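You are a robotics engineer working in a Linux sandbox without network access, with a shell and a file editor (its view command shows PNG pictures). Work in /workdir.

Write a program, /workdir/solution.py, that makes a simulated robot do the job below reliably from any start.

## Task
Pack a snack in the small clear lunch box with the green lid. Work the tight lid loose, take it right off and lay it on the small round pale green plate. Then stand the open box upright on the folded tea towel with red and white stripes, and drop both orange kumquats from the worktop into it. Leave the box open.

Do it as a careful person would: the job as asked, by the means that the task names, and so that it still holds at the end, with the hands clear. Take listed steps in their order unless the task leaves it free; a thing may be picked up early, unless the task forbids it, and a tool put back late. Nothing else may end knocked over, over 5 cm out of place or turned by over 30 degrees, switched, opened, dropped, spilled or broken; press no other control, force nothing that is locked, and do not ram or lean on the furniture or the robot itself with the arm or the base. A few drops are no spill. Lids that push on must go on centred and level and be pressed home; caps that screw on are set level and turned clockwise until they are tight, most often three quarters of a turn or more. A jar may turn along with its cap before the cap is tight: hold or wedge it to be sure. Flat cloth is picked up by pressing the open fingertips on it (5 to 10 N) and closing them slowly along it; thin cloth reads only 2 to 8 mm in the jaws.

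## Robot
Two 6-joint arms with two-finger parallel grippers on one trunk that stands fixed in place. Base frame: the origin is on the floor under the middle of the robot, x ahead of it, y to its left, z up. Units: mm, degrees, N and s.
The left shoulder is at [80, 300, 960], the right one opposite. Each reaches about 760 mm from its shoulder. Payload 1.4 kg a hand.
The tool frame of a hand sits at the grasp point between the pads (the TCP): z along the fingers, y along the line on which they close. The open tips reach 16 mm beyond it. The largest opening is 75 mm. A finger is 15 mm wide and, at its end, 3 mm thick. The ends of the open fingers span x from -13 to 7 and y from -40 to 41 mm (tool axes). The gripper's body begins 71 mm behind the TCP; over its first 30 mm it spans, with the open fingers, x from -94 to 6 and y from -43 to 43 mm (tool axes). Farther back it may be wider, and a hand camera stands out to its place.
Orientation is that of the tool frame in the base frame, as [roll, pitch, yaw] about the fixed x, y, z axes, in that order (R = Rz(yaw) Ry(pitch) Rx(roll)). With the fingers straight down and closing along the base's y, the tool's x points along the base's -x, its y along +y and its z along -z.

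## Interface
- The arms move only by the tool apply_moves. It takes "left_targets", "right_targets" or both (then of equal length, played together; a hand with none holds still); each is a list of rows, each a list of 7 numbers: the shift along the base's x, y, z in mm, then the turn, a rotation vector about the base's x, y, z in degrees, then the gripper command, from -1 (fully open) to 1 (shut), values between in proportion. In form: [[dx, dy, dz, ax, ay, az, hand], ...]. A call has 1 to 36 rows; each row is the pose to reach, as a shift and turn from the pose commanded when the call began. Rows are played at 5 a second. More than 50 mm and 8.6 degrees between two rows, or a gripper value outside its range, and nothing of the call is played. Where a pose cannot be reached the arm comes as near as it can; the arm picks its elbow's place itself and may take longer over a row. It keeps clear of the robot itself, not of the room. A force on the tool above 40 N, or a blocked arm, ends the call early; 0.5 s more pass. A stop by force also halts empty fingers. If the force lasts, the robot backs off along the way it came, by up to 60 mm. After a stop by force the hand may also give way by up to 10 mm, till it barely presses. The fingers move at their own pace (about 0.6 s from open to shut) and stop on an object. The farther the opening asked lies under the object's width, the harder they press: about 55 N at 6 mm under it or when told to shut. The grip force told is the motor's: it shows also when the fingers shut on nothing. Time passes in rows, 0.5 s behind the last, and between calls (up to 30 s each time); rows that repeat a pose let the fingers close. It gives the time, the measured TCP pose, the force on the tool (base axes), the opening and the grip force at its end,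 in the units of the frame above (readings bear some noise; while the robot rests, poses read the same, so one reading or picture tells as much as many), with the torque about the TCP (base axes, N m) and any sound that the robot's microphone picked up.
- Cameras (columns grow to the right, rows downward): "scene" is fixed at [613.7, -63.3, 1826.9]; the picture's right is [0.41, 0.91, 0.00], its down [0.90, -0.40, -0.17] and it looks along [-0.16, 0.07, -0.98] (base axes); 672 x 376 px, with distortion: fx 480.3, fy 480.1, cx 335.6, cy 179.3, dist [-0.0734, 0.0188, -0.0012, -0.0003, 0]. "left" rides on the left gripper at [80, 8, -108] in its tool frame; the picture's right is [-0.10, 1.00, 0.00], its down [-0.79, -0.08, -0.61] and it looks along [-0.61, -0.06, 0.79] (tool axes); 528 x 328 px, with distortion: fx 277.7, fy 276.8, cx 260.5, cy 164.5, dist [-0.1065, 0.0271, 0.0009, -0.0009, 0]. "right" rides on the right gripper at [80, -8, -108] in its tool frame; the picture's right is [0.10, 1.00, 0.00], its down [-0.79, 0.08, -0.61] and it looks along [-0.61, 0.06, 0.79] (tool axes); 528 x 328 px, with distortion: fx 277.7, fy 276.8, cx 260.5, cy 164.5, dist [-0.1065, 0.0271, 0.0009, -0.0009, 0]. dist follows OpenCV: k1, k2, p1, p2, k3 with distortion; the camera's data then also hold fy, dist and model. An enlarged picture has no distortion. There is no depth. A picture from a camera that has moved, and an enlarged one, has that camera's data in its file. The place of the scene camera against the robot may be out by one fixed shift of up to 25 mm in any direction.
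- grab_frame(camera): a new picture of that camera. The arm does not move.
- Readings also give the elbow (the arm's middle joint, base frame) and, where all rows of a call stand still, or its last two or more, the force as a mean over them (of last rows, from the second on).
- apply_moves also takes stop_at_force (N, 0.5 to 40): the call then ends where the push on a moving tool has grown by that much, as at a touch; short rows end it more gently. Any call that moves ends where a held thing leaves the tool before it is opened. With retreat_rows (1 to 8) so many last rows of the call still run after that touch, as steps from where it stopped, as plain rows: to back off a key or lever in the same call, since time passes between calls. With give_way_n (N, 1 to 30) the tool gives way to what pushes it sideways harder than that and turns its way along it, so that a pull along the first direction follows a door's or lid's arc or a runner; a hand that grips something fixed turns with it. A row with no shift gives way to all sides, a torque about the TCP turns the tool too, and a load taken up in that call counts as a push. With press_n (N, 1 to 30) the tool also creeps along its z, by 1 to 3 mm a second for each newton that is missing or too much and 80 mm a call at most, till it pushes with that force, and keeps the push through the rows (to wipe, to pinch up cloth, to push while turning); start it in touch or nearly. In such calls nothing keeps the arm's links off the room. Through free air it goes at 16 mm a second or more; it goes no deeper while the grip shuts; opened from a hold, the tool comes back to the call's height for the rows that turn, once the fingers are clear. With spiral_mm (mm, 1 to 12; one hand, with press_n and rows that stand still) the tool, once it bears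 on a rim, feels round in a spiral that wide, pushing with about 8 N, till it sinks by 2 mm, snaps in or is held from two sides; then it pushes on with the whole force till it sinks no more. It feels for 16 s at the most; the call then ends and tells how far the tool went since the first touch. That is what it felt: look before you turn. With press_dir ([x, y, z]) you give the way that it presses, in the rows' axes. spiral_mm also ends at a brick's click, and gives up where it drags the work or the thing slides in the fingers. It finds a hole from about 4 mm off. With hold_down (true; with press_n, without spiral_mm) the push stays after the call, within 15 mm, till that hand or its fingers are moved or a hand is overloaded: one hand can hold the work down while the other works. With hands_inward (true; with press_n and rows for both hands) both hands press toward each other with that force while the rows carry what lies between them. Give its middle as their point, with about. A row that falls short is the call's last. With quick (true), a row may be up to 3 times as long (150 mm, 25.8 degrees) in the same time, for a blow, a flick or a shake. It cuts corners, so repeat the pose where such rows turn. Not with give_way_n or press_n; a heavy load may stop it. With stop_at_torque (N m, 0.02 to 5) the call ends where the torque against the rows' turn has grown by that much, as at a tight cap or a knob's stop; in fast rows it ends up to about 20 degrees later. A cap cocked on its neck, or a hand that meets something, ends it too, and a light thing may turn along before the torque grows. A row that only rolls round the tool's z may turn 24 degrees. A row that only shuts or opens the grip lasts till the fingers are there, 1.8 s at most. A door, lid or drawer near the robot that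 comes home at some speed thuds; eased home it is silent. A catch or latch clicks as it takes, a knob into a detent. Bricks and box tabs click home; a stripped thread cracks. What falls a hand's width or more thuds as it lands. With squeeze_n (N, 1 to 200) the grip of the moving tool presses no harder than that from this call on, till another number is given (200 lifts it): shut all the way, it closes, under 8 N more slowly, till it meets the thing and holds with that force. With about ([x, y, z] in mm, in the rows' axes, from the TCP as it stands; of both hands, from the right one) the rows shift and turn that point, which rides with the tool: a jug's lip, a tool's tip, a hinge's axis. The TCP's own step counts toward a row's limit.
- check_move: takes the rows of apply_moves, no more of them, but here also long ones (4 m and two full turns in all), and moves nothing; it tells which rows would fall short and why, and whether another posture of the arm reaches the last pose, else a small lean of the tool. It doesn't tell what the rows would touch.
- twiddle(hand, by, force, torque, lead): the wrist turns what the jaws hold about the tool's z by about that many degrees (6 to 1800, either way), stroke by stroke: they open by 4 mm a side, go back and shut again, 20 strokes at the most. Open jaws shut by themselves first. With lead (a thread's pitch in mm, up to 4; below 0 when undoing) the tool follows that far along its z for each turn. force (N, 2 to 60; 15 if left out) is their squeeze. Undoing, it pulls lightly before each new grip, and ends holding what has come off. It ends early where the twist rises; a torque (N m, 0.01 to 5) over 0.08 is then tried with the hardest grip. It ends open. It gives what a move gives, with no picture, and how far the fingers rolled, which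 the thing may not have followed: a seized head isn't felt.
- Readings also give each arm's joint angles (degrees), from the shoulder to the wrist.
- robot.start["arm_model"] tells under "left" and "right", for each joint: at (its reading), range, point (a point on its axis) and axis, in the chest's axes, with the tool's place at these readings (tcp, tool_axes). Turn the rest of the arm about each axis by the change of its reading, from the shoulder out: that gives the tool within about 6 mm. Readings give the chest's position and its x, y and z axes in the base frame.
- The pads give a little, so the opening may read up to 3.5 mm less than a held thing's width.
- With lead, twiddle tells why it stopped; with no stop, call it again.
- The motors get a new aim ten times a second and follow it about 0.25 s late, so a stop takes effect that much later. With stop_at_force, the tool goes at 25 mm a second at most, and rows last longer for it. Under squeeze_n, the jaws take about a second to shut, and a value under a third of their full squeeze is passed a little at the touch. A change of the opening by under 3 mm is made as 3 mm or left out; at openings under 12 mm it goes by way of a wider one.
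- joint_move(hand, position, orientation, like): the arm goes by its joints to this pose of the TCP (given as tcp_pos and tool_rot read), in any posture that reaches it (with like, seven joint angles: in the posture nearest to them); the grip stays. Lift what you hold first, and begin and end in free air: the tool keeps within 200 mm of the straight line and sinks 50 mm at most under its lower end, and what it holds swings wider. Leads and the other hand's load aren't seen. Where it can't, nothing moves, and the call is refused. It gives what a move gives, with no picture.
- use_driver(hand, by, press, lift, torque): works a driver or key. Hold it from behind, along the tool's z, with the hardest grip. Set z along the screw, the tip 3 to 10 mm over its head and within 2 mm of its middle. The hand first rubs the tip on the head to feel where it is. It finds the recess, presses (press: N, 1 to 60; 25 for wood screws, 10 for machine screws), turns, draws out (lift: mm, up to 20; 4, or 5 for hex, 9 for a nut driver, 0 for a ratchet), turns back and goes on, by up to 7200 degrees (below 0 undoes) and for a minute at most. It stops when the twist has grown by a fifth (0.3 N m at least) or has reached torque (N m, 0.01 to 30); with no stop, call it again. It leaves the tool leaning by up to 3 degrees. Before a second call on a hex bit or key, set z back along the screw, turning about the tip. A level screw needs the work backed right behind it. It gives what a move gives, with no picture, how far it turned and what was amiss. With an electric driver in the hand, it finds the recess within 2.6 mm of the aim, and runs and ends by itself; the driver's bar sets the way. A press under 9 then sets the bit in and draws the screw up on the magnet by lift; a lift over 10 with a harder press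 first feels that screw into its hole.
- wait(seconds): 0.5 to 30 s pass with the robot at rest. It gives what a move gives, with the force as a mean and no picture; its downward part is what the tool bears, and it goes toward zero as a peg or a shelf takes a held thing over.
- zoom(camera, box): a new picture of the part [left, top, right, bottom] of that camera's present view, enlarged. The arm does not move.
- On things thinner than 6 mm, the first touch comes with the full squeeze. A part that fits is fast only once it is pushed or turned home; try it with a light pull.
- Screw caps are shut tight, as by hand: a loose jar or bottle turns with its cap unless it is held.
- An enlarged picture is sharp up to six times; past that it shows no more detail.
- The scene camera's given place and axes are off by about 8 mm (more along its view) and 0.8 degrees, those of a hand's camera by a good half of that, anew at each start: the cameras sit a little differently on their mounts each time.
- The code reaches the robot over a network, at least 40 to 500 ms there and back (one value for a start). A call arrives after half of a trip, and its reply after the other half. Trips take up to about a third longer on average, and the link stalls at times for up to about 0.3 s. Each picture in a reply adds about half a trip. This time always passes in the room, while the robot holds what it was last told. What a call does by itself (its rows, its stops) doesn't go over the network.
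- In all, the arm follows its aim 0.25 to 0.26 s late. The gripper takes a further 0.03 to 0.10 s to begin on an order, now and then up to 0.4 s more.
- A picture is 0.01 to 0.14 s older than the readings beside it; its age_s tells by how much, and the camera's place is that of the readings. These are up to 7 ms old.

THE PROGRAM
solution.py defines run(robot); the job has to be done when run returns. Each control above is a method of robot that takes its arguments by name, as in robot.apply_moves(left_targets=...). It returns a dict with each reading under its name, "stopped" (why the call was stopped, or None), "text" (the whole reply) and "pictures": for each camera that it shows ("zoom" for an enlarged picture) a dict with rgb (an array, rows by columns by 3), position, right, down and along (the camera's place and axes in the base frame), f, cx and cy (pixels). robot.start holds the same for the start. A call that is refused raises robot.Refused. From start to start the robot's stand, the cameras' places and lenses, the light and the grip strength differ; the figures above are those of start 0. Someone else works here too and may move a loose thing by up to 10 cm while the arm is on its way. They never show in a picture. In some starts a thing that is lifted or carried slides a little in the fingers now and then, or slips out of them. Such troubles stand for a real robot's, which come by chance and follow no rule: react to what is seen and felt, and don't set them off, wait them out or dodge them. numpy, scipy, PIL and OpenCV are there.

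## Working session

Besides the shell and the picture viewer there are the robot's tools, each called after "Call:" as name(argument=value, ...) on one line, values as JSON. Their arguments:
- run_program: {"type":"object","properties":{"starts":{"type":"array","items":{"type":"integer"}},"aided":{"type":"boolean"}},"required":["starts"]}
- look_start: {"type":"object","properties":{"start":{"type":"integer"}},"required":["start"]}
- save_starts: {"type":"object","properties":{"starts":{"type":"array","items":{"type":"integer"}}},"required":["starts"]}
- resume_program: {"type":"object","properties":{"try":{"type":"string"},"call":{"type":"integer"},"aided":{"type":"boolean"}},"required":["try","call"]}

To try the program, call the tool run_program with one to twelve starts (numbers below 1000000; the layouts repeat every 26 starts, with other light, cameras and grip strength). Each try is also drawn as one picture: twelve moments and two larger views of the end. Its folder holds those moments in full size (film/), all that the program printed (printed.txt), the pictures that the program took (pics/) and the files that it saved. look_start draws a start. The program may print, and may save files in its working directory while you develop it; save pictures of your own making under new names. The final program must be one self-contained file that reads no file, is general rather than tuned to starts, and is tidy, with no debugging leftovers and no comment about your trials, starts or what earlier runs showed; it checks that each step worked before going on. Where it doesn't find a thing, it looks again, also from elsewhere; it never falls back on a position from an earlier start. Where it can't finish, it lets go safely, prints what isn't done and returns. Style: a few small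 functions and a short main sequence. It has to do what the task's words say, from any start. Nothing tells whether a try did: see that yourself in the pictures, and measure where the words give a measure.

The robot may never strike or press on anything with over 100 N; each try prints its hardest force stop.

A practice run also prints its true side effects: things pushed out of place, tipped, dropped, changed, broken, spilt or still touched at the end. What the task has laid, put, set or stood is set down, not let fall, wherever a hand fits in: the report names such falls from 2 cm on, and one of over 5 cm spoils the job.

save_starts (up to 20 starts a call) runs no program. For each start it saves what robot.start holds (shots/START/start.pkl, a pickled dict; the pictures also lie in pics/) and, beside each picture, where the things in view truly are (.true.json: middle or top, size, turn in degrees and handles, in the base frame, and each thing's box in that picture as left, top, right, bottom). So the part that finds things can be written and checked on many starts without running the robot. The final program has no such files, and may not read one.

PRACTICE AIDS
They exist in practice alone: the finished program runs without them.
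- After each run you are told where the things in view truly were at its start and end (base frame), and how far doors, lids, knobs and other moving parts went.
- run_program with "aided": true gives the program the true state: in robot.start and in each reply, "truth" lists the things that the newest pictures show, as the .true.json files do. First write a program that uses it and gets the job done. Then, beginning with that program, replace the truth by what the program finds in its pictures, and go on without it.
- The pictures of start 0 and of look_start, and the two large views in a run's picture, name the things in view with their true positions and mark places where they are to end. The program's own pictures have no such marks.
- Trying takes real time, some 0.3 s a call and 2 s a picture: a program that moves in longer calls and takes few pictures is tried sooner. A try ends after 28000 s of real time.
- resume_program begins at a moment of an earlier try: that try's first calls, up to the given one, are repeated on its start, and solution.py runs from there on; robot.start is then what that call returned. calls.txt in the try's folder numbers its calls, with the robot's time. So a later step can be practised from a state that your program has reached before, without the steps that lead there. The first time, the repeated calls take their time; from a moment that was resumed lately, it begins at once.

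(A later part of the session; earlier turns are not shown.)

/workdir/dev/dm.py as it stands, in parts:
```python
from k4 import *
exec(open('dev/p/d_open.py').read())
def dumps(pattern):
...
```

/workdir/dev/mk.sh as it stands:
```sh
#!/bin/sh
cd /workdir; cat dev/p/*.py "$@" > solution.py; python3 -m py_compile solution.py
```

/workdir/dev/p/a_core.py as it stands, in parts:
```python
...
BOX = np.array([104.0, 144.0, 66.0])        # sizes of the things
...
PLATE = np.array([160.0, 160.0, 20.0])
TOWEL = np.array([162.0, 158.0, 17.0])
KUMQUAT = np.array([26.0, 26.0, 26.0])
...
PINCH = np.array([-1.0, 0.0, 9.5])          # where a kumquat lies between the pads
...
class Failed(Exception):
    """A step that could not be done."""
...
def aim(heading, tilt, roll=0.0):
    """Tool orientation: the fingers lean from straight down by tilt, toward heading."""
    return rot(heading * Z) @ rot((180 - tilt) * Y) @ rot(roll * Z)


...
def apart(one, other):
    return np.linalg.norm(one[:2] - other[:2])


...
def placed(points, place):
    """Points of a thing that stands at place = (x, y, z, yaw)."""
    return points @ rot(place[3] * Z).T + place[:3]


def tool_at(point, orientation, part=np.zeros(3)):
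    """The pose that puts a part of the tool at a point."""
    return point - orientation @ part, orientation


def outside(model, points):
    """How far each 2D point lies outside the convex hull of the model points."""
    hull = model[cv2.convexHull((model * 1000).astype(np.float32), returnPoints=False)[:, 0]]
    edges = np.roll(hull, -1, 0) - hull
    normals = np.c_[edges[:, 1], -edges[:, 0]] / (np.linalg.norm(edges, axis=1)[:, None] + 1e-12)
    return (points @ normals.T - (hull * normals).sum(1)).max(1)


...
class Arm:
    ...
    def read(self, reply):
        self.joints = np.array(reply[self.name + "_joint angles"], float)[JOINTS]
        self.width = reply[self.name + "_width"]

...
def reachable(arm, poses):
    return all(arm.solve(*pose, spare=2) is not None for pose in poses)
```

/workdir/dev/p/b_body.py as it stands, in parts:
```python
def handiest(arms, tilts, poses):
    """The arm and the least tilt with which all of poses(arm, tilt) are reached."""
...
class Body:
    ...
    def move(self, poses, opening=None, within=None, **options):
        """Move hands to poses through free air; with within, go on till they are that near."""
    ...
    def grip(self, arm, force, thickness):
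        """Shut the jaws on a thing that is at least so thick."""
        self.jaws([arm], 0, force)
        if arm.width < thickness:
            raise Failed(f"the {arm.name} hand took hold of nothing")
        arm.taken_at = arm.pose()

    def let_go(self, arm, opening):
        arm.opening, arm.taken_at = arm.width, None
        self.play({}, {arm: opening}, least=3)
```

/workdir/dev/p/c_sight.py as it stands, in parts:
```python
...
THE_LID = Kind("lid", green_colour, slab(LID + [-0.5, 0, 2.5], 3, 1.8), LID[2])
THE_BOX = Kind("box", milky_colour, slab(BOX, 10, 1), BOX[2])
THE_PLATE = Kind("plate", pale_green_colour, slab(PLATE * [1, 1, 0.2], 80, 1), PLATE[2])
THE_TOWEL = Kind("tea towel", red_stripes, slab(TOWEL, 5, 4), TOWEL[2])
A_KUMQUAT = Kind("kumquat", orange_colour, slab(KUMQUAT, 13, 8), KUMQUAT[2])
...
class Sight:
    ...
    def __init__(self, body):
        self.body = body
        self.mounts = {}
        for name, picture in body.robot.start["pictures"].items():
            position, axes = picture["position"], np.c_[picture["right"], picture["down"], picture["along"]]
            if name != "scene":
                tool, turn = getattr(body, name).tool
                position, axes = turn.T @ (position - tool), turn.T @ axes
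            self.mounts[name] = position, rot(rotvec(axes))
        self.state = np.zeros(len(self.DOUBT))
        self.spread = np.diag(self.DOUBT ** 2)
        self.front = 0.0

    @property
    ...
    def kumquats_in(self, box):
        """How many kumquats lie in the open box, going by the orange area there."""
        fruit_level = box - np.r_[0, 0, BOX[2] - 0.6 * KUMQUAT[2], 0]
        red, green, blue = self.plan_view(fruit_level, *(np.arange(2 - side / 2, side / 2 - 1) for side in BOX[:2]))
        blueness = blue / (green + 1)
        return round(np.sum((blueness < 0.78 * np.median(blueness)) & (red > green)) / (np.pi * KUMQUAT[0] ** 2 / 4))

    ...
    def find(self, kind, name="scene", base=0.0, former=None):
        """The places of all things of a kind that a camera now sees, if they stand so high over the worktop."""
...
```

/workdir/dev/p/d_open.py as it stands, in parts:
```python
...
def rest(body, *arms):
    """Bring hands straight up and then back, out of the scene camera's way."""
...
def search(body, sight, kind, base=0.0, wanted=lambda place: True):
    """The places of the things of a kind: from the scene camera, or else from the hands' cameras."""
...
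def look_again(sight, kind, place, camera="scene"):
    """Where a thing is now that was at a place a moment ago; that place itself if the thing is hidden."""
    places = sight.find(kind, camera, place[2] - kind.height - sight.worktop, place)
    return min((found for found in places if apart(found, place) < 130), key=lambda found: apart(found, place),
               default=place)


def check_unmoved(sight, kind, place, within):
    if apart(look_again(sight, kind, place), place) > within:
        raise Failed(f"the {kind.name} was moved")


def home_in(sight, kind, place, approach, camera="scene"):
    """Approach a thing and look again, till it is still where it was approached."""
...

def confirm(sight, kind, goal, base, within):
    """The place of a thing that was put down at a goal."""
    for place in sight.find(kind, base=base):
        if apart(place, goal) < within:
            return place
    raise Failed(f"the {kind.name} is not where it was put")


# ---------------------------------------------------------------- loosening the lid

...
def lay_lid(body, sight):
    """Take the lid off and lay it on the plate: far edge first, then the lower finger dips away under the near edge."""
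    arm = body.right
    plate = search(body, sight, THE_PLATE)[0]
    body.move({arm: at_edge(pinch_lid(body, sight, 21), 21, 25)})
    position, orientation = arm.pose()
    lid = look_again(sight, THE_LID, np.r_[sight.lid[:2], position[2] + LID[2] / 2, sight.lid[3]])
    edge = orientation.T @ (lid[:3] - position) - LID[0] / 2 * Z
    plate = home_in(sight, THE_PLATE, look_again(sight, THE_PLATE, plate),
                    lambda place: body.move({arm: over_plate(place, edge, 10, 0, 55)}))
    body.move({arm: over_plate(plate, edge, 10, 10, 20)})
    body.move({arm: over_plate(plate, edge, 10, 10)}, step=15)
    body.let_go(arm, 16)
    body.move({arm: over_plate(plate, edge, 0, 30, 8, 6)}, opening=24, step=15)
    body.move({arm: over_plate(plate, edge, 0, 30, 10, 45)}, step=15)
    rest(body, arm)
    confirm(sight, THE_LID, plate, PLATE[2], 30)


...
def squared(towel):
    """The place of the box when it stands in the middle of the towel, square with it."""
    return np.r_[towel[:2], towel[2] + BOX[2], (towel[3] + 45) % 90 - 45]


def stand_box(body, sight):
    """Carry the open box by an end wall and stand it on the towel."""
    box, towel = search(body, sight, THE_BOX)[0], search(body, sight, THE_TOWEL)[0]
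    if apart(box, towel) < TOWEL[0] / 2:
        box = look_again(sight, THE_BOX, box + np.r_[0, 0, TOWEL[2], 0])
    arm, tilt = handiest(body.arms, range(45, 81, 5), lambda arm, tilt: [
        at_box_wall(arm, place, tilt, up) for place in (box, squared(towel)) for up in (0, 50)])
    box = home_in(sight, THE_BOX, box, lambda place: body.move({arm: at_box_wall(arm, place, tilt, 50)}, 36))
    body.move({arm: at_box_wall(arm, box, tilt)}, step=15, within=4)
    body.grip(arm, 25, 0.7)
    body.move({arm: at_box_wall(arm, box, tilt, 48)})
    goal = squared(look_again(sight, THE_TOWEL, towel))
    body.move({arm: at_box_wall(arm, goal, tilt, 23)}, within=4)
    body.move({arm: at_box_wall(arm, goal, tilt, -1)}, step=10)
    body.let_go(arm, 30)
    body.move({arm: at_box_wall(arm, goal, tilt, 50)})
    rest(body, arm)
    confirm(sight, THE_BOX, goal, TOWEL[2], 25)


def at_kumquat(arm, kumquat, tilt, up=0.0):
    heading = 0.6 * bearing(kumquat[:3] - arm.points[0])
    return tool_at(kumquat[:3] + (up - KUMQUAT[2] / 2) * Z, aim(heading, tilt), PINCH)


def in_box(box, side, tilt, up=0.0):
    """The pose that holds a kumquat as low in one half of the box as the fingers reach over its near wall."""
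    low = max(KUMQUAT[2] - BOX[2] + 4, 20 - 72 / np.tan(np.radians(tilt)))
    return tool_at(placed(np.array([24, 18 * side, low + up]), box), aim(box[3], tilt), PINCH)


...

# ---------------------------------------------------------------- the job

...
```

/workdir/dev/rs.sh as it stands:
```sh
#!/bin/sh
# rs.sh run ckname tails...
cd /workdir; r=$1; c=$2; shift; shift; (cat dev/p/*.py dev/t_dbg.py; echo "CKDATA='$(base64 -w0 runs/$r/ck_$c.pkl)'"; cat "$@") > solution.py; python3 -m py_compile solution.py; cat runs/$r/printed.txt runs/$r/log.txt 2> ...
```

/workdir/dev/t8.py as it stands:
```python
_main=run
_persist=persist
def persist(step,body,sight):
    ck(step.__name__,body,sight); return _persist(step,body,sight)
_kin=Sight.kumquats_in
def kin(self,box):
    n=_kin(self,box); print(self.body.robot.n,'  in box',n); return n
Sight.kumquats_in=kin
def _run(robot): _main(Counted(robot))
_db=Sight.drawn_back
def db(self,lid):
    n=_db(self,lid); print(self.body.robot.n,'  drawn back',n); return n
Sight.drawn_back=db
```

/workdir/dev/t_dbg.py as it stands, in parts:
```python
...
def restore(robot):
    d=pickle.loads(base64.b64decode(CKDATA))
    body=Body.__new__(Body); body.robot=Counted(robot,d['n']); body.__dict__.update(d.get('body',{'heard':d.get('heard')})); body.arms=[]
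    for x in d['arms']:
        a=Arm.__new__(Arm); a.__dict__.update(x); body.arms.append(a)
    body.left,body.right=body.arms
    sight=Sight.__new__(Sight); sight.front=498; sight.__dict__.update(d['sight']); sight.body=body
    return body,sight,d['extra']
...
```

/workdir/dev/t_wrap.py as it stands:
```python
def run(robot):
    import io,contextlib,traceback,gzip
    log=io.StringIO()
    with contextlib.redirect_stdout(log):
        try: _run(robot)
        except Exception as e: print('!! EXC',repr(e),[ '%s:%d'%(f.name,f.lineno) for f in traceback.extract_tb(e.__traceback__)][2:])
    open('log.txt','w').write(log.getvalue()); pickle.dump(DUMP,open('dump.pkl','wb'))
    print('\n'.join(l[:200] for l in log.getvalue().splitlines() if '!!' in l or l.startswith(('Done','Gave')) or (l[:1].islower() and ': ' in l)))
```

```bash
cd /workdir; python3 - <<'E'
import re
p='dev/p/d_open.py'; s=open(p).read()
a=s.index('def confirm('); b=s.index('# ---------------------------------------------------------------- loosening')
s=s[:a]+'''def confirm(body, sight, kind, support, goal):
    """See that a thing lies on its support, near the goal."""
    try:
        search(body, sight, kind, support.height, lambda place: apart(place, goal) < ASTRAY)
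    except Failed as trouble:
        raise Failed(f"{trouble} on the {support.name}") from trouble


'''+s[b:]
s=s.replace("confirm(sight, THE_LID, plate, PLATE[2], 30)","confirm(body, sight, THE_LID, THE_PLATE, plate)")
s=s.replace("confirm(sight, THE_BOX, goal, TOWEL[2], 25)","confirm(body, sight, THE_BOX, THE_TOWEL, goal)")
s=s.replace('''    box, towel = search(body, sight, THE_BOX)[0], search(body, sight, THE_TOWEL)[0]
    if apart(box, towel) < TOWEL[0] / 2:
''','''    if sight.towel is None:
        sight.towel = search(body, sight, THE_TOWEL)[0]
    box, towel = search(body, sight, THE_BOX)[0], look_again(sight, THE_TOWEL, sight.towel)
    if apart(box, towel) < TOWEL[0] / 2:
''')
s=s.replace('''    goal = squared(look_again(sight, THE_TOWEL, towel))
''','''    sight.towel = look_again(sight, THE_TOWEL, towel)
    goal = squared(sight.towel)
''')
a=s.index('def in_box('); b=s.index('# ---------------------------------------------------------------- the job')
s=s[:a]+'''def in_box(box, ahead, tilt, up=0.0):
    """The pose that holds a kumquat on the box's middle line, as low as the fingers reach over its near wall."""
    low = max(KUMQUAT[2] - BOX[2] + 8, 26 - (BOX[0] / 2 + ahead) / np.tan(np.radians(tilt)))
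    return tool_at(placed(np.array([ahead, 0, low + up]), box), aim(box[3], tilt), PINCH)


def pack_kumquat(body, sight, kumquat, box, ahead):
    """Take a kumquat off the worktop and let it go in the box, so far ahead of its middle."""
    arms = [arm for arm in body.arms if reachable(arm, [in_box(box, ahead, 80)])]
    arm, tilt = handiest(arms, range(42, 75, 8), lambda arm, tilt: [at_kumquat(arm, kumquat, tilt, up) for up in (0, 115)])
    kumquat = home_in(sight, A_KUMQUAT, kumquat, lambda place: body.move({arm: at_kumquat(arm, place, tilt, 45)}, 56), arm.name)
    body.move({arm: at_kumquat(arm, kumquat, tilt)}, step=15, within=2.5)
    body.grip(arm, 5, 15)
    body.move({arm: at_kumquat(arm, kumquat, tilt, 115)})
    tilt = handiest([arm], range(45, 81, 5), lambda arm, tilt: [in_box(box, ahead, tilt, up) for up in (0, 65)])[1]
    body.move({arm: in_box(box, ahead, tilt, 65)})
    check_unmoved(sight, THE_BOX, box, 12)
    body.move({arm: in_box(box, ahead, tilt)}, step=15)
    body.let_go(arm, 38)
    body.move({arm: in_box(box, ahead, tilt, 65)})
    rest(body, arm)


def fill_box(body, sight):
    """Bring loose kumquats into the box till both are seen in it, with the box still on the towel."""
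    def loose(place):
        return outside(placed(THE_BOX.shape, box)[:, :2], place[None, :2])[0] > 0

    for _ in range(6):
        box = search(body, sight, THE_BOX, TOWEL[2])[0]
        packed = sight.kumquats_in(box)
        if apart(box, sight.towel) > ASTRAY:
            stand_box(body, sight)
        elif packed < 2 or any(map(loose, sight.find(A_KUMQUAT))):
            kumquat = min(search(body, sight, A_KUMQUAT, wanted=loose), key=lambda place: apart(place, box))
            pack_kumquat(body, sight, kumquat, box, 2 if packed else 22)
        else:
            return
    raise Failed("the kumquats do not stay in the box")


'''+s[b:]
open(p,'w').write(s)
p='dev/p/c_sight.py'; s=open(p).read()
s=s.replace("        self.front = 0.0\n","        self.front = 0.0        # x of the worktop's front edge\n        self.towel = None       # where the towel was last seen, as the box comes to hide it\n")
open(p,'w').write(s)
p='dev/p/a_core.py'; s=open(p).read()
s=s.replace("PRIES = ","ASTRAY = 28.0                               # a thing so far off the middle of its support is misplaced\nPRIES = ")
open(p,'w').write(s)
E
cat > dev/t21.py <<'E'
def run(robot):
    body,sight,_=restore(robot)
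    sight.towel=None
    for step in (lay_lid,stand_box,fill_box): _persist(step,body,sight)
E
dev/rs.sh 038_start35 lay_lid dev/t21.py
```

```text
CK lay_lid call 64
```

Call:
resume_program(try="038_start35", call=64, aided=true)

```text
start 35: the program crashed; ended at 103 s after 0 calls; force stops 0; side effects: none; picture: runs/040_start35/film.png
truly, at the start (base frame, mm): food box middle [620.0, -130.0, 903.0], turned -90.0 degrees; folded tea towel middle [660.0, 70.0, 878.0], turned -90.0 degrees; kumquat middle [530.0, -30.0, 883.0], turned -90.0 degrees; kumquat middle [529.0, 50.0, 883.0], turned -90.0 degrees; small plate middle [600.0, -330.0, 880.0], turned -90.0 degrees; food box lid middle [620.0, -130.0, 938.0], turned -90.0 degrees; peninsula top drawer middle [737.0, 118.0, 708.0], slid to 0.0 (shut 0.0, open 450.0); tumbler middle [845.0, 300.0, 925.0], turned -90.0 degrees
truly, at the end (base frame, mm): food box middle [628.0, -132.0, 903.0], turned -90.0 degrees; folded tea towel middle [660.0, 70.0, 878.0], turned -90.0 degrees; kumquat middle [530.0, -30.0, 883.0], turned -90.0 degrees; kumquat middle [529.0, 50.0, 883.0], turned -90.0 degrees; food box lid middle [601.0, -132.0, 938.0], turned -90.0 degrees; small plate middle [600.0, -330.0, 880.0], turned -90.0 degrees
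truly, parts that move: peninsula top drawer slides from 0 (shut) to 450 (open) mm: 0 at the start, 0 to 0 on the way, 0 at the end; peninsula middle drawer slides from 0 (shut) to 450 (open) mm: 0 at the start, 0 to 0 on the way, 0 at the end
Traceback (most recent call last):
  File "solution.py", line 983, in run
    for step in (lay_lid,stand_box,fill_box): _persist(step,body,sight)
                                              ^^^^^^^^
NameError: name '_persist' is not defined. Did you mean: 'persist'?
```

```bash
cd /workdir; sed -i 's/_persist/persist/' dev/t21.py; dev/rs.sh 038_start35 lay_lid dev/t21.py
```

```text
CK lay_lid call 64
```

Call:
resume_program(try="038_start35", call=64, aided=true)

```text
start 35: the program ran to its end; ended at 220 s after 76 calls; force stops 0; side effects: none; picture: runs/041_start35/film.png
truly, at the start (base frame, mm): food box middle [620.0, -130.0, 903.0], turned -90.0 degrees; folded tea towel middle [660.0, 70.0, 878.0], turned -90.0 degrees; kumquat middle [530.0, -30.0, 883.0], turned -90.0 degrees; kumquat middle [529.0, 50.0, 883.0], turned -90.0 degrees; small plate middle [600.0, -330.0, 880.0], turned -90.0 degrees; food box lid middle [620.0, -130.0, 938.0], turned -90.0 degrees; peninsula top drawer middle [737.0, 118.0, 708.0], slid to 0.0 (shut 0.0, open 450.0); tumbler middle [845.0, 300.0, 925.0], turned -90.0 degrees
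truly, at the end (base frame, mm): food box middle [661.0, 73.0, 920.0], turned -88.0 degrees; folded tea towel middle [660.0, 71.0, 878.0], turned -90.0 degrees; kumquat middle [659.0, 60.0, 903.0], turned -65.0 degrees; kumquat middle [694.0, 68.0, 904.0], turned -73.0 degrees; food box lid middle [601.0, -332.0, 892.0], turned -90.0 degrees; small plate middle [600.0, -330.0, 880.0], turned -90.0 degrees
truly, parts that move: peninsula top drawer slides from 0 (shut) to 450 (open) mm: 0 at the start, 0 to 0 on the way, 0 at the end; peninsula cupboard door turns from 0 (shut) to 88 (open) degrees: 0 at the start, 0 to 0 on the way, 0 at the end; peninsula middle drawer slides from 0 (shut) to 450 (open) mm: 0 at the start, 0 to 0 on the way, 0 at the end
4   2.6] [0.97, 1.06]
108   see box scene [665.7  76.1 950.4   2.6] [0.99, 1.06]
110   see kumquat scene [533.4  54.3 893.4   2.6] [534.8 -26.1 893.4 -91. ] [0.95, 0.83]
111 173s home_in:612<pack_kumquat:830 l [537.3  54.2 918.5] w56.5 F[-4  3  1]
112   see kumquat left [534.9  53.4 893.4   1.8] [535.6 -30.4 893.4  35.6] [0.91, 0.89]
113 175s pack_kumquat:831<fill_box:855 l [536.8  50.9 876.6] w56.5 F[-2  1  2]
114 176s pack_kumquat:831<fill_box:855 l [538.4  54.3 872.8] w56.5 F[-5  3 -1]
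115 177s pack_kumquat:831<fill_box:855 l [538.9  52.9 876.1] w56.5 F[-2  1 -1]
116 181s grip:266<pack_kumquat:832 l [538.6  53.5 875.5] w26.2 F[0 0 0]
      T kum1 [529, 50, 990] y0 t1
117 182s pack_kumquat:833<fill_box:855 l [538.8  53.4 982. ] w26.2 F[-1  0 -3]
      T kum1 [678, 70, 996] y18 t18
118 185s pack_kumquat:835<fill_box:855 l [690.5  77.8 990.9] w26.2 F[-6  3 -2]
119   see box scene [665.6  73.3 950.4   2.7] [0.64, 0.63]
      T kum1 [682, 70, 933] y18 t18
120 187s pack_kumquat:837<fill_box:855 l [693.8  77.4 928.7] w26.2 F[ 7 -4  0]
      T kum1 [680, 69, 904] y18 t24
121 189s let_go:273<pack_kumquat:838 l [693.   76.2 927.6] w37.6 F[-1  0  0]
122 190s pack_kumquat:839<fill_box:855 l [ 695.    78.2 1004. ] w37.6 F[0 0 1]
124   see box scene [665.7  76.3 950.4   2.6] [0.99, 1.06]
126   see kumquat scene [687.8  83.3 893.4  20.5] [534.5 -26.2 893.4 -80.4] [0.93, 0.81]
127 200s home_in:612<pack_kumquat:830 l [534.1 -27.3 913.3] w55.6 F[-5  4  0]
128   see kumquat left [542.  -30.4 893.4 -60.4] [0.98, 0.98]
129 202s pack_kumquat:831<fill_box:855 l [547.7 -31.1 875.6] w55.6 F[ 3 -3  1]
130 206s grip:266<pack_kumquat:832 l [548.5 -30.5 875.3] w25.5 F[-2  1  0]
      T kum0 [525, -28, 989] y0 t2
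131 207s pack_kumquat:833<fill_box:855 l [543.1 -29.9 981.2] w25.5 F[-5  6 -4]
      T kum0 [649, 72, 1006] y22 t12
132 210s pack_kumquat:835<fill_box:855 l [ 669.    78.  1000.4] w25.5 F[-2  2  0]
133   see box scene [666.1  73.2 950.4   2.2] [0.69, 0.85]
      T kum0 [659, 69, 942] y22 t14
134 212s pack_kumquat:837<fill_box:855 l [678.7  75.9 938.2] w25.5 F[ 8 -4  1]
      T kum0 [659, 59, 903] y30 t51
      T kum1 [694, 68, 904] y17 t33
135 214s let_go:273<pack_kumquat:838 l [679.   77.  937.5] w37.5 F[ 4 -2  0]
      T kum0 [659, 60, 903] y25 t47
136 215s pack_kumquat:839<fill_box:855 l [672.6  77.7 999.4] w37.5 F[-3  1  0]
138   see box scene [665.7  76.6 950.4   2.6] [0.97, 1.07]
140   see kumquat scene [665.7  74.6 893.4  19.5] [703.3  83.3 893.4 -61. ] [0.74, 0.63]
```

```bash
cd /workdir; dev/mk.sh dev/t_dbg.py dev/t8.py dev/t_wrap.py
```

```text
(no output)
```

Call:
run_program(starts=[45,46,47,48,49,50,51,52,53,54,55,56])

```text
start 45: the program ran to its end; ended at 290 s after 216 calls; force stops 0; side effects: none; picture: runs/042_start45/film.png
truly, at the start (base frame, mm): food box middle [620.0, -30.0, 903.0], turned -90.0 degrees; folded tea towel middle [660.0, 170.0, 878.0], turned -90.0 degrees; kumquat middle [530.0, 70.0, 883.0], turned -90.0 degrees; kumquat middle [529.0, 150.0, 883.0], turned -90.0 degrees; small plate middle [600.0, -230.0, 880.0], turned -90.0 degrees; food box lid middle [620.0, -30.0, 938.0], turned -90.0 degrees; peninsula top drawer middle [737.0, 218.0, 708.0], slid to 0.0 (shut 0.0, open 450.0); rice bowl middle [822.0, -250.0, 897.0], turned -90.0 degrees; peninsula cupboard door middle [539.0, -366.0, 479.0], turned to 0.0 degrees (shut 0.0, open 88.0); tumbler middle [835.0, 280.0, 925.0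], turned -90.0 degrees
truly, at the end (base frame, mm): food box middle [661.0, 170.0, 920.0], turned -90.0 degrees; folded tea towel middle [660.0, 170.0, 878.0], turned -90.0 degrees; kumquat middle [655.0, 171.0, 903.0], turned -75.0 degrees; kumquat middle [687.0, 166.0, 903.0], turned -91.0 degrees; food box lid middle [600.0, -232.0, 892.0], turned -89.0 degrees; small plate middle [601.0, -230.0, 880.0], turned -90.0 degrees
truly, parts that move: peninsula top drawer slides from 0 (shut) to 450 (open) mm: 0 at the start, 0 to 0 on the way, 0 at the end; peninsula cupboard door turns from 0 (shut) to 88 (open) degrees: 0 at the start, 0 to 0 on the way, 0 at the end; peninsula middle drawer slides from 0 (shut) to 450 (open) mm: 0 at the start, 0 to 0 on the way, 0 at the end
   !! 46 ['heard: pop'] None 67.3 loosen_lid:667<free_lid:745
free_lid: the right hand took hold of nothing
   !! 80 ['heard: snap'] None 114.1 rake_lid:734<free_lid:748
free_lid: the lid snapped shut again
   !! 115 ['heard: pop'] None 161.7 loosen_lid:667<free_lid:745
Done.

start 46: the program ran to its end; ended at 209 s after 158 calls; force stops 0; side effects: none; picture: runs/042_start46/film.png
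truly, at the start (base frame, mm): food box middle [620.0, -80.0, 903.0], turned -90.0 degrees; folded tea towel middle [660.0, 120.0, 878.0], turned -90.0 degrees; kumquat middle [530.0, 20.0, 883.0], turned -90.0 degrees; kumquat middle [529.0, 100.0, 883.0], turned -90.0 degrees; small plate middle [600.0, -280.0, 880.0], turned -90.0 degrees; food box lid middle [620.0, -80.0, 938.0], turned -90.0 degrees; peninsula top drawer middle [737.0, 168.0, 708.0], slid to 0.0 (shut 0.0, open 450.0); rice bowl middle [822.0, -300.0, 897.0], turned -90.0 degrees; peninsula cupboard door middle [539.0, -416.0, 479.0], turned to 0.0 degrees (shut 0.0, open 88.0)
truly, at the end (base frame, mm): food box middle [668.0, 116.0, 920.0], turned -91.0 degrees; folded tea towel middle [660.0, 120.0, 878.0], turned -90.0 degrees; kumquat middle [659.0, 110.0, 903.0], turned -72.0 degrees; kumquat middle [694.0, 110.0, 903.0], turned -84.0 degrees; food box lid middle [599.0, -281.0, 892.0], turned -91.0 degrees; small plate middle [601.0, -280.0, 880.0], turned -90.0 degrees
truly, parts that move: peninsula top drawer slides from 0 (shut) to 450 (open) mm: 0 at the start, 0 to 0 on the way, 0 at the end; peninsula cupboard door turns from 0 (shut) to 88 (open) degrees: 0 at the start, 0 to 0 on the way, 0 at the end; peninsula middle drawer slides from 0 (shut) to 450 (open) mm: 0 at the start, 0 to 0 on the way, 0 at the end
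   !! 56 ['heard: pop'] None 78.2 loosen_lid:667<free_lid:745
Done.

start 47: the program ran to its end; ended at 224 s after 155 calls; force stops 0; side effects: none; picture: runs/042_start47/film.png
truly, at the start (base frame, mm): food box middle [620.0, -80.0, 903.0], turned -90.0 degrees; folded tea towel middle [660.0, 120.0, 878.0], turned -90.0 degrees; kumquat middle [530.0, 20.0, 883.0], turned -90.0 degrees; kumquat middle [529.0, 100.0, 883.0], turned -90.0 degrees; small plate middle [600.0, -280.0, 880.0], turned -90.0 degrees; food box lid middle [620.0, -80.0, 938.0], turned -90.0 degrees; peninsula top drawer middle [737.0, 168.0, 708.0], slid to 0.0 (shut 0.0, open 450.0); rice bowl middle [822.0, -300.0, 897.0], turned -90.0 degrees; peninsula cupboard door middle [539.0, -416.0, 479.0], turned to 0.0 degrees (shut 0.0, open 88.0)
truly, at the end (base frame, mm): food box middle [664.0, 119.0, 920.0], turned -90.0 degrees; folded tea towel middle [660.0, 120.0, 878.0], turned -90.0 degrees; kumquat middle [672.0, 109.0, 903.0], turned -98.0 degrees; kumquat middle [698.0, 117.0, 903.0], turned -90.0 degrees; food box lid middle [600.0, -283.0, 892.0], turned -89.0 degrees; small plate middle [601.0, -280.0, 880.0], turned -90.0 degrees
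truly, parts that move: peninsula top drawer slides from 0 (shut) to 450 (open) mm: 0 at the start, 0 to 0 on the way, 0 at the end; peninsula cupboard door turns from 0 (shut) to 88 (open) degrees: 0 at the start, 0 to 0 on the way, 0 at the end; peninsula middle drawer slides from 0 (shut) to 450 (open) mm: 0 at the start, 0 to 0 on the way, 0 at the end
   !! 44 ['heard: pop'] None 69.5 loosen_lid:667<free_lid:745
Done.

start 48: the program ran to its end; ended at 212 s after 148 calls; force stops 0; side effects: none; picture: runs/042_start48/film.png
truly, at the start (base frame, mm): food box middle [620.0, -80.0, 903.0], turned -90.0 degrees; folded tea towel middle [660.0, 120.0, 878.0], turned -90.0 degrees; kumquat middle [530.0, 20.0, 883.0], turned -90.0 degrees; kumquat middle [529.0, 100.0, 883.0], turned -90.0 degrees; small plate middle [600.0, -280.0, 880.0], turned -90.0 degrees; food box lid middle [620.0, -80.0, 938.0], turned -90.0 degrees; peninsula top drawer middle [737.0, 168.0, 708.0], slid to 0.0 (shut 0.0, open 450.0); rice bowl middle [822.0, -300.0, 897.0], turned -90.0 degrees; tumbler middle [835.0, 230.0, 925.0], turned -90.0 degrees; peninsula cupboard door middle [539.0, -416.0, 479.0], turned to 0.0 degrees (shut 0.0, open 88.0)
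truly, at the end (base frame, mm): food box middle [665.0, 123.0, 920.0], turned -91.0 degrees; folded tea towel middle [661.0, 119.0, 878.0], turned -91.0 degrees; kumquat middle [668.0, 118.0, 903.0], turned -70.0 degrees; kumquat middle [699.0, 121.0, 903.0], turned -85.0 degrees; food box lid middle [600.0, -281.0, 892.0], turned -90.0 degrees; small plate middle [600.0, -280.0, 880.0], turned -90.0 degrees
truly, parts that move: peninsula top drawer slides from 0 (shut) to 450 (open) mm: 0 at the start, 0 to 0 on the way, 0 at the end; peninsula cupboard door turns from 0 (shut) to 88 (open) degrees: 0 at the start, 0 to 0 on the way, 0 at the end; peninsula middle drawer slides from 0 (shut) to 450 (open) mm: 0 at the start, 0 to 0 on the way, 0 at the end
   !! 44 ['heard: pop'] None 68.7 loosen_lid:667<free_lid:745
Done.

start 49: the program ran to its end; ended at 218 s after 92 calls; force stops 0; side effects: none; picture: runs/042_start49/film.png
truly, at the start (base frame, mm): food box middle [620.0, -80.0, 903.0], turned -90.0 degrees; folded tea towel middle [660.0, 120.0, 878.0], turned -90.0 degrees; kumquat middle [530.0, 20.0, 883.0], turned -90.0 degrees; kumquat middle [529.0, 100.0, 883.0], turned -90.0 degrees; small plate middle [600.0, -280.0, 880.0], turned -90.0 degrees; food box lid middle [620.0, -80.0, 938.0], turned -90.0 degrees; peninsula top drawer middle [737.0, 168.0, 708.0], slid to 0.0 (shut 0.0, open 450.0); rice bowl middle [822.0, -300.0, 897.0], turned -90.0 degrees; peninsula cupboard door middle [539.0, -416.0, 479.0], turned to 0.0 degrees (shut 0.0, open 88.0); tumbler middle [835.0, 230.0, 925.0], turned -90.0 degrees
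truly, at the end (base frame, mm): food box middle [620.0, -80.0, 903.0], turned -90.0 degrees; folded tea towel middle [660.0, 120.0, 878.0], turned -90.0 degrees; kumquat middle [530.0, 20.0, 883.0], turned -90.0 degrees; kumquat middle [529.0, 100.0, 883.0], turned -90.0 degrees; small plate middle [600.0, -280.0, 880.0], turned -90.0 degrees; food box lid middle [620.0, -80.0, 938.0], turned -90.0 degrees
truly, parts that move: peninsula top drawer slides from 0 (shut) to 450 (open) mm: 0 at the start, 0 to 0 on the way, 0 at the end; peninsula cupboard door turns from 0 (shut) to 88 (open) degrees: 0 at the start, 0 to 0 on the way, 0 at the end
Gave up: the box with the green lid was not seen well enough. Not done: work the lid loose; lay the lid on the plate; stand the box on the towel; put both kumquats into the box.

start 50: the program ran to its end; ended at 238 s after 148 calls; force stops 0; side effects: none; picture: runs/042_start50/film.png
truly, at the start (base frame, mm): food box middle [620.0, -80.0, 903.0], turned -90.0 degrees; folded tea towel middle [660.0, 120.0, 878.0], turned -90.0 degrees; kumquat middle [530.0, 20.0, 883.0], turned -90.0 degrees; kumquat middle [529.0, 100.0, 883.0], turned -90.0 degrees; small plate middle [600.0, -280.0, 880.0], turned -90.0 degrees; food box lid middle [620.0, -80.0, 938.0], turned -90.0 degrees; peninsula top drawer middle [737.0, 168.0, 708.0], slid to 0.0 (shut 0.0, open 450.0); rice bowl middle [822.0, -300.0, 897.0], turned -90.0 degrees; tumbler middle [835.0, 230.0, 925.0], turned -90.0 degrees; peninsula cupboard door middle [539.0, -416.0, 479.0], turned to 0.0 degrees (shut 0.0, open 88.0)
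truly, at the end (base frame, mm): food box middle [657.0, 118.0, 920.0], turned -88.0 degrees; folded tea towel middle [660.0, 120.0, 878.0], turned -90.0 degrees; kumquat middle [660.0, 108.0, 903.0], turned -76.0 degrees; kumquat middle [689.0, 116.0, 903.0], turned -82.0 degrees; food box lid middle [599.0, -280.0, 892.0], turned -90.0 degrees; small plate middle [600.0, -280.0, 880.0], turned -90.0 degrees
truly, parts that move: peninsula top drawer slides from 0 (shut) to 450 (open) mm: 0 at the start, 0 to 0 on the way, 0 at the end; peninsula cupboard door turns from 0 (shut) to 88 (open) degrees: 0 at the start, 0 to 0 on the way, 0 at the end; peninsula middle drawer slides from 0 (shut) to 450 (open) mm: 0 at the start, 0 to 0 on the way, 0 at the end
   !! 45 ['heard: pop'] None 77.3 loosen_lid:667<free_lid:745
Done.

start 51: the program ran to its end; ended at 223 s after 145 calls; force stops 0; side effects: none; picture: runs/042_start51/film.png
truly, at the start (base frame, mm): food box middle [620.0, -80.0, 903.0], turned -90.0 degrees; folded tea towel middle [660.0, 120.0, 878.0], turned -90.0 degrees; kumquat middle [530.0, 20.0, 883.0], turned -90.0 degrees; kumquat middle [529.0, 100.0, 883.0], turned -90.0 degrees; small plate middle [600.0, -280.0, 880.0], turned -90.0 degrees; food box lid middle [620.0, -80.0, 938.0], turned -90.0 degrees; peninsula top drawer middle [737.0, 168.0, 708.0], slid to 0.0 (shut 0.0, open 450.0); rice bowl middle [822.0, -300.0, 897.0], turned -90.0 degrees; peninsula cupboard door middle [539.0, -416.0, 479.0], turned to 0.0 degrees (shut 0.0, open 88.0); tumbler middle [835.0, 230.0, 925.0], turned -90.0 degrees
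truly, at the end (base frame, mm): food box middle [667.0, 117.0, 920.0], turned -90.0 degrees; folded tea towel middle [664.0, 118.0, 878.0], turned -92.0 degrees; kumquat middle [632.0, 119.0, 902.0], turned -99.0 degrees; kumquat middle [685.0, 119.0, 904.0], turned -78.0 degrees; food box lid middle [596.0, -280.0, 892.0], turned -88.0 degrees; small plate middle [601.0, -280.0, 880.0], turned -90.0 degrees
truly, parts that move: peninsula top drawer slides from 0 (shut) to 450 (open) mm: 0 at the start, 0 to 0 on the way, 0 at the end; peninsula cupboard door turns from 0 (shut) to 88 (open) degrees: 0 at the start, 0 to 0 on the way, 0 at the end; peninsula middle drawer slides from 0 (shut) to 450 (open) mm: 0 at the start, 0 to 0 on the way, 0 at the end
   !! 38 ['heard: pop'] None 65.6 loosen_lid:667<free_lid:745
Done.

start 52: the program ran to its end; ended at 216 s after 135 calls; force stops 0; side effects: none; picture: runs/042_start52/film.png
truly, at the start (base frame, mm): food box middle [620.0, -130.0, 903.0], turned -90.0 degrees; folded tea towel middle [660.0, 70.0, 878.0], turned -90.0 degrees; kumquat middle [530.0, -30.0, 883.0], turned -90.0 degrees; kumquat middle [529.0, 50.0, 883.0], turned -90.0 degrees; small plate middle [600.0, -330.0, 880.0], turned -90.0 degrees; food box lid middle [620.0, -130.0, 938.0], turned -90.0 degrees; peninsula top drawer middle [737.0, 118.0, 708.0], slid to 0.0 (shut 0.0, open 450.0); rice bowl middle [822.0, -350.0, 897.0], turned -90.0 degrees; tumbler middle [845.0, 300.0, 925.0], turned -90.0 degrees
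truly, at the end (base frame, mm): food box middle [658.0, 71.0, 920.0], turned -90.0 degrees; folded tea towel middle [662.0, 70.0, 878.0], turned -90.0 degrees; kumquat middle [624.0, 44.0, 901.0], turned -19.0 degrees; kumquat middle [678.0, 79.0, 904.0], turned -80.0 degrees; food box lid middle [599.0, -330.0, 892.0], turned -89.0 degrees; small plate middle [601.0, -330.0, 880.0], turned -90.0 degrees
truly, parts that move: peninsula top drawer slides from 0 (shut) to 450 (open) mm: 0 at the start, 0 to 0 on the way, 0 at the end; peninsula middle drawer slides from 0 (shut) to 450 (open) mm: 0 at the start, 0 to 0 on the way, 0 at the end; peninsula cupboard door turns from 0 (shut) to 88 (open) degrees: 0 at the start, 0 to 0 on the way, 0 at the end
   !! 35 ['heard: pop'] None 63.1 loosen_lid:667<free_lid:745
Done.

start 53: the program ran to its end; ended at 214 s after 152 calls; force stops 0; side effects: none; picture: runs/042_start53/film.png
truly, at the start (base frame, mm): food box middle [620.0, -30.0, 903.0], turned -90.0 degrees; folded tea towel middle [660.0, 170.0, 878.0], turned -90.0 degrees; kumquat middle [530.0, 70.0, 883.0], turned -90.0 degrees; kumquat middle [529.0, 150.0, 883.0], turned -90.0 degrees; small plate middle [600.0, -230.0, 880.0], turned -90.0 degrees; food box lid middle [620.0, -30.0, 938.0], turned -90.0 degrees; peninsula top drawer middle [737.0, 218.0, 708.0], slid to 0.0 (shut 0.0, open 450.0); rice bowl middle [822.0, -250.0, 897.0], turned -90.0 degrees; peninsula cupboard door middle [539.0, -366.0, 479.0], turned to 0.0 degrees (shut 0.0, open 88.0); tumbler middle [835.0, 280.0, 925.0], turned -90.0 degrees
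truly, at the end (base frame, mm): food box middle [660.0, 175.0, 920.0], turned -89.0 degrees; folded tea towel middle [661.0, 170.0, 878.0], turned -90.0 degrees; kumquat middle [657.0, 179.0, 903.0], turned -78.0 degrees; kumquat middle [690.0, 175.0, 903.0], turned -107.0 degrees; food box lid middle [598.0, -233.0, 892.0], turned -91.0 degrees; small plate middle [602.0, -230.0, 880.0], turned -90.0 degrees
truly, parts that move: peninsula top drawer slides from 0 (shut) to 450 (open) mm: 0 at the start, 0 to 0 on the way, 0 at the end; peninsula cupboard door turns from 0 (shut) to 88 (open) degrees: 0 at the start, 0 to 0 on the way, 0 at the end; peninsula middle drawer slides from 0 (shut) to 450 (open) mm: 0 at the start, 0 to 0 on the way, 0 at the end
   !! 52 ['heard: pop'] None 77.5 loosen_lid:667<free_lid:745
Done.

start 54: the program ran to its end; ended at 183 s after 142 calls; force stops 0; side effects: none; picture: runs/042_start54/film.png
truly, at the start (base frame, mm): food box middle [620.0, -80.0, 903.0], turned -90.0 degrees; folded tea towel middle [660.0, 120.0, 878.0], turned -90.0 degrees; kumquat middle [530.0, 20.0, 883.0], turned -90.0 degrees; kumquat middle [529.0, 100.0, 883.0], turned -90.0 degrees; small plate middle [600.0, -280.0, 880.0], turned -90.0 degrees; food box lid middle [620.0, -80.0, 938.0], turned -90.0 degrees; peninsula top drawer middle [737.0, 168.0, 708.0], slid to 0.0 (shut 0.0, open 450.0); tumbler middle [835.0, 230.0, 925.0], turned -90.0 degrees; peninsula cupboard door middle [539.0, -416.0, 479.0], turned to 0.0 degrees (shut 0.0, open 88.0); tumbler middle [845.0, 350.0, 925.0], turned -90.0 degrees
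truly, at the end (base frame, mm): food box middle [664.0, 114.0, 920.0], turned -88.0 degrees; folded tea towel middle [662.0, 119.0, 878.0], turned -90.0 degrees; kumquat middle [671.0, 105.0, 903.0], turned -74.0 degrees; kumquat middle [699.0, 110.0, 903.0], turned -94.0 degrees; food box lid middle [596.0, -283.0, 892.0], turned -90.0 degrees; small plate middle [601.0, -280.0, 880.0], turned -90.0 degrees
truly, parts that move: peninsula top drawer slides from 0 (shut) to 450 (open) mm: 0 at the start, 0 to 0 on the way, 0 at the end; peninsula cupboard door turns from 0 (shut) to 88 (open) degrees: 0 at the start, 0 to 0 on the way, 0 at the end; peninsula middle drawer slides from 0 (shut) to 450 (open) mm: 0 at the start, 0 to 0 on the way, 0 at the end
   !! 44 ['heard: pop'] None 62.0 loosen_lid:667<free_lid:745
Done.

start 55: the program ran to its end; ended at 197 s after 140 calls; force stops 0; side effects: none; picture: runs/042_start55/film.png
truly, at the start (base frame, mm): food box middle [620.0, -130.0, 903.0], turned -90.0 degrees; folded tea towel middle [660.0, 70.0, 878.0], turned -90.0 degrees; kumquat middle [530.0, -30.0, 883.0], turned -90.0 degrees; kumquat middle [529.0, 50.0, 883.0], turned -90.0 degrees; small plate middle [600.0, -330.0, 880.0], turned -90.0 degrees; food box lid middle [620.0, -130.0, 938.0], turned -90.0 degrees; rice bowl middle [822.0, -350.0, 897.0], turned -90.0 degrees; peninsula top drawer middle [737.0, 118.0, 708.0], slid to 0.0 (shut 0.0, open 450.0); tumbler middle [845.0, 300.0, 925.0], turned -90.0 degrees
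truly, at the end (base frame, mm): food box middle [662.0, 70.0, 920.0], turned -89.0 degrees; folded tea towel middle [660.0, 70.0, 878.0], turned -90.0 degrees; kumquat middle [666.0, 59.0, 903.0], turned -64.0 degrees; kumquat middle [695.0, 71.0, 903.0], turned -84.0 degrees; food box lid middle [600.0, -330.0, 892.0], turned -92.0 degrees; small plate middle [601.0, -330.0, 880.0], turned -90.0 degrees
truly, parts that move: peninsula top drawer slides from 0 (shut) to 450 (open) mm: 0 at the start, 0 to 0 on the way, 0 at the end; peninsula middle drawer slides from 0 (shut) to 450 (open) mm: 0 at the start, 0 to 0 on the way, 0 at the end; peninsula cupboard door turns from 0 (shut) to 88 (open) degrees: 0 at the start, 0 to 0 on the way, 0 at the end
   !! 34 ['heard: pop'] None 54.9 loosen_lid:667<free_lid:745
Done.

start 56: the program ran to its end; ended at 190 s after 134 calls; force stops 0; side effects: none; picture: runs/042_start56/film.png
truly, at the start (base frame, mm): food box middle [620.0, -30.0, 903.0], turned -90.0 degrees; folded tea towel middle [660.0, 170.0, 878.0], turned -90.0 degrees; kumquat middle [530.0, 70.0, 883.0], turned -90.0 degrees; kumquat middle [529.0, 150.0, 883.0], turned -90.0 degrees; small plate middle [600.0, -230.0, 880.0], turned -90.0 degrees; food box lid middle [620.0, -30.0, 938.0], turned -90.0 degrees; peninsula top drawer middle [737.0, 218.0, 708.0], slid to 0.0 (shut 0.0, open 450.0); rice bowl middle [822.0, -250.0, 897.0], turned -90.0 degrees; peninsula cupboard door middle [539.0, -366.0, 479.0], turned to 0.0 degrees (shut 0.0, open 88.0); tumbler middle [835.0, 280.0, 925.0], turned -90.0 degrees
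truly, at the end (base frame, mm): food box middle [658.0, 175.0, 920.0], turned -88.0 degrees; folded tea towel middle [661.0, 170.0, 878.0], turned -90.0 degrees; kumquat middle [657.0, 184.0, 903.0], turned -72.0 degrees; kumquat middle [693.0, 175.0, 903.0], turned -98.0 degrees; food box lid middle [606.0, -232.0, 892.0], turned -89.0 degrees; small plate middle [600.0, -230.0, 880.0], turned -90.0 degrees
truly, parts that move: peninsula top drawer slides from 0 (shut) to 450 (open) mm: 0 at the start, 0 to 0 on the way, 0 at the end; peninsula cupboard door turns from 0 (shut) to 88 (open) degrees: 0 at the start, 0 to 0 on the way, 0 at the end; peninsula middle drawer slides from 0 (shut) to 450 (open) mm: 0 at the start, 0 to 0 on the way, 0 at the end
   !! 35 ['heard: pop'] None 57.5 loosen_lid:667<free_lid:745
Done.
```

```bash
cd /workdir; cut -c1-150 runs/042_start49/log.txt | head -40; ls runs/042_start49/pics | grep png | head -14 | tr '\n' ' '; echo; sed -n '/heard: pop/,/CK lay_lid/p' runs/042_start45/log.txt | cut -c1-170 | head -60
```

```text
15   refine right False [618.4 -79.9 934.    0.2]
17   refine right False [618.4 -79.9 934.    0.2]
19   refine right False [618.4 -79.9 934.    0.2]
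21   refine right False [618.4 -79.9 934.    0.2]
24   refine right False [618.4 -79.9 934.    0.2]
26   refine right False [618.4 -79.9 934.    0.2]
28   refine right False [618.4 -79.9 934.    0.2]
30   refine right False [618.4 -79.9 934.    0.2]
34   refine left False [628.3 -88.9 925.8  -0.6]
46   refine right False [613.9 -83.6 936.4  -0.2]
48   refine right False [613.9 -83.6 936.4  -0.2]
50   refine right False [613.9 -83.6 936.4  -0.2]
55   refine right False [621.  -75.8 933.9   0.6]
57   refine right False [621.  -75.8 933.9   0.6]
59   refine right False [621.  -75.8 933.9   0.6]
63   refine left False [628.4 -88.4 926.2  -0.6]
65   refine left False [628.4 -88.4 926.2  -0.6]
77   refine right False [615.6 -85.  937.8  -0.1]
79   refine right False [615.6 -85.  937.8  -0.1]
81   refine right False [615.6 -85.  937.8  -0.1]
86   refine right False [623.4 -77.7 936.4   0.8]
88   refine right False [623.4 -77.7 936.4   0.8]
90   refine right False [623.4 -77.7 936.4   0.8]
Gave up: the box with the green lid was not seen well enough. Not done: work the lid loose; lay the lid on the plate; stand the box on the towel; put 
000_left.png 000_right.png 000_scene.png 003_scene.png 005_left.png 008_left.png 011_left.png 014_left.png 019_right.png 022_right.png 024_right.png 027_right.png 031_right.png 034_right.png 
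   !! 46 ['heard: pop'] None 67.3 loosen_lid:667<free_lid:745
46 67s loosen_lid:667<free_lid:745 l [596.2  30.2 933.3] w23.8 F[-2 10  2] | r [ 596.3 -109.1  927. ] w23.8 F[ -3 -10   3]
47 69s stand_off:640<loosen_lid:668 l [596.4  51.1 920.8] w23.9 F[ 2 -1 -2] | r [ 595.3 -126.8  920.8] w23.9 F[ 3  1 -3]
48   see lid scene [617.4 -37.4 940.2  -0.1] [1.0, 1.01]
50 71s stand_off:640<loosen_lid:671 l [575.   67.  980.1] w23.9 F[ 4 -2 -1] | r [ 573.6 -144.8  979.4] w23.9 F[ 4  1 -1]
52   see lid scene [617.4 -37.3 940.2  -0.1] [1.0, 1.01]
53   drawn back 2.0
54   see lid scene [617.4 -37.3 940.2  -0.1] [1.0, 1.01]
55 81s home_in:612<pinch_lid:699 r [491.8 -37.3 996.4] w30.0 F[3 2 0]
56   see lid scene [617.5 -37.3 940.2  -0.1] [1.0, 1.01]
58   refine right False [617.4 -37.3 940.1  -0.1]
59 84s pinch_lid:702<hop_lid:714 r [550.1 -37.1 943.9] w30.0 F[-3 -2  2]
60 85s pinch_lid:702<hop_lid:714 r [550.  -37.6 937.8] w30.0 F[-2 -3  2]
61 86s pinch_lid:702<hop_lid:714 r [550.6 -38.4 938.6] w30.0 F[ 0  0 -3]
62 87s pinch_lid:702<hop_lid:714 r [550.1 -37.5 943. ] w30.0 F[ 0  0 -1]
63   see lid scene [617.5 -37.3 940.1  -0.2] [1.0, 1.01]
64 88s pinch_lid:704<hop_lid:714 r [574.8 -35.6 947.1] w30.0 F[-3 -2  3]
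65 91s grip:266<pinch_lid:705 r [574.7 -35.7 941.7] w0.0 F[-3 -3  2]
free_lid: the right hand took hold of nothing
66 92s withdraw:877<persist:889 r [554.4 -35.8 933.1] w0.0 F[ 3  3 -2]
67 93s withdraw:877<persist:889 r [534.3 -35.7 935.4] w0.0 F[ 4  4 -4]
70   see lid scene [637.8 -37.  940.1   0.1] [1.0, 1.0]
71   drawn back 2.0
72   see lid scene [637.8 -37.  940.1   0.1] [1.0, 1.0]
73 105s rake_lid:731<free_lid:748 r [723.9 -36.3 978.4] w0.0 F[-14  -9  -1]
74   see lid scene [0, 0]
75 107s rake_lid:733<free_lid:748 r [729.2 -34.7 952.5] w0.0 F[0 1 3]
76 108s rake_lid:733<free_lid:748 r [729.3 -34.4 952.6] w0.0 F[6 4 6]
77 110s rake_lid:733<free_lid:748 r [729.6 -35.5 950.6] w0.0 F[-7 -6  3]
78 111s rake_lid:733<free_lid:748 r [729.2 -35.3 950.8] w0.0 F[1 2 9]
79 112s rake_lid:733<free_lid:748 r [729.2 -35.1 950. ] w0.0 F[1 2 8]
   !! 80 ['heard: snap'] None 114.1 rake_lid:734<free_lid:748
80 114s rake_lid:734<free_lid:748 r [697.3 -40.3 952.5] w0.0 F[8 4 2]
81 115s rake_lid:735<free_lid:748 r [699.1 -40.  951.1] w0.0 F[-7 -5  0]
84   see lid scene [613.7 -41.  940.1  -0.2] [1.0, 1.01]
85   drawn back 3.0
86   see lid scene [613.6 -41.  940.1  -0.1] [1.0, 1.01]
87 126s home_in:612<pinch_lid:699 r [486.4 -39.1 986.2] w30.0 F[-2 -2  3]
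88   see lid scene [613.7 -41.  940.1  -0.1] [1.0, 1.01]
90   refine right False [613.6 -41.  940.1  -0.1]
91 129s pinch_lid:702<hop_lid:714 r [548.4 -41.1 944.4] w30.0 F[-4 -2  2]
92 130s pinch_lid:702<hop_lid:714 r [547.6 -39.6 941.1] w30.0 F[0 0 2]
93   see lid scene [613.7 -41.  940.1  -0.2] [1.0, 1.01]
94 131s pinch_lid:704<hop_lid:714 r [571.2 -40.8 941. ] w30.0 F[-3 -2  2]
95 134s grip:266<pinch_lid:705 r [571.9 -40.2 940.1] w2.8 F[-3 -2  2]
free_lid: the lid snapped shut again
96 136s withdraw:869<persist:889 r [571.5 -40.5 959.3] w2.8 F[ 5  5 -6]
97 137s withdraw:870<persist:889 r [570.8 -41.7 940.6] w2.8 F[-4 -3  3]
98 139s let_go:273<withdraw:873 r [571.7 -40.1 941.4] w22.5 F[-3 -2  2]
99 140s withdraw:877<persist:889 r [551.4 -40.3 942. ] w22.5 F[ 3  3 -2]
100 141s withdraw:877<persist:889 r [531.4 -40.4 943.8] w22.5 F[ 4  3 -3]
103   see lid scene [630.9 -42.7 940.1  -0.1] [1.0, 1.01]
104 152s stand_off:640<home_in:612 l [591.4  62.6 978.4] w0.0 F[1 1 3] | r [ 592.8 -149.5  974.4] w0.0 F[0 0 2]
105   see lid scene [630.9 -42.7 940.1  -0. ] [1.0, 1.01]
107   refine left True [631.3 -42.6 939.3  -0.1]
108   refine right False [631.3 -42.6 939.3  -0.1]
109 155s stand_off:640<loosen_lid:664 l [612.7  41.3 920.4] w0.0 F[-4  2  1] | r [ 610.5 -128.2  916.2] w0.0 F[-6 -1  3]
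110 156s stand_off:640<loosen_lid:664 l [615.5  45.8 919.5] w0.0 F[-4  1  1] | r [ 614.5 -129.8  919.7] w0.0 F[-4  1  2]
111 157s stand_off:640<loosen_lid:664 l [614.6  43.4 919.5] w0.0 F[-3  2  0] | r [ 614.2 -128.8  920.3] w0.0 F[ 1  1 -1]
112   see lid scene [631.2 -42.7 939.3  -0.1] [1.0, 1.01]
```

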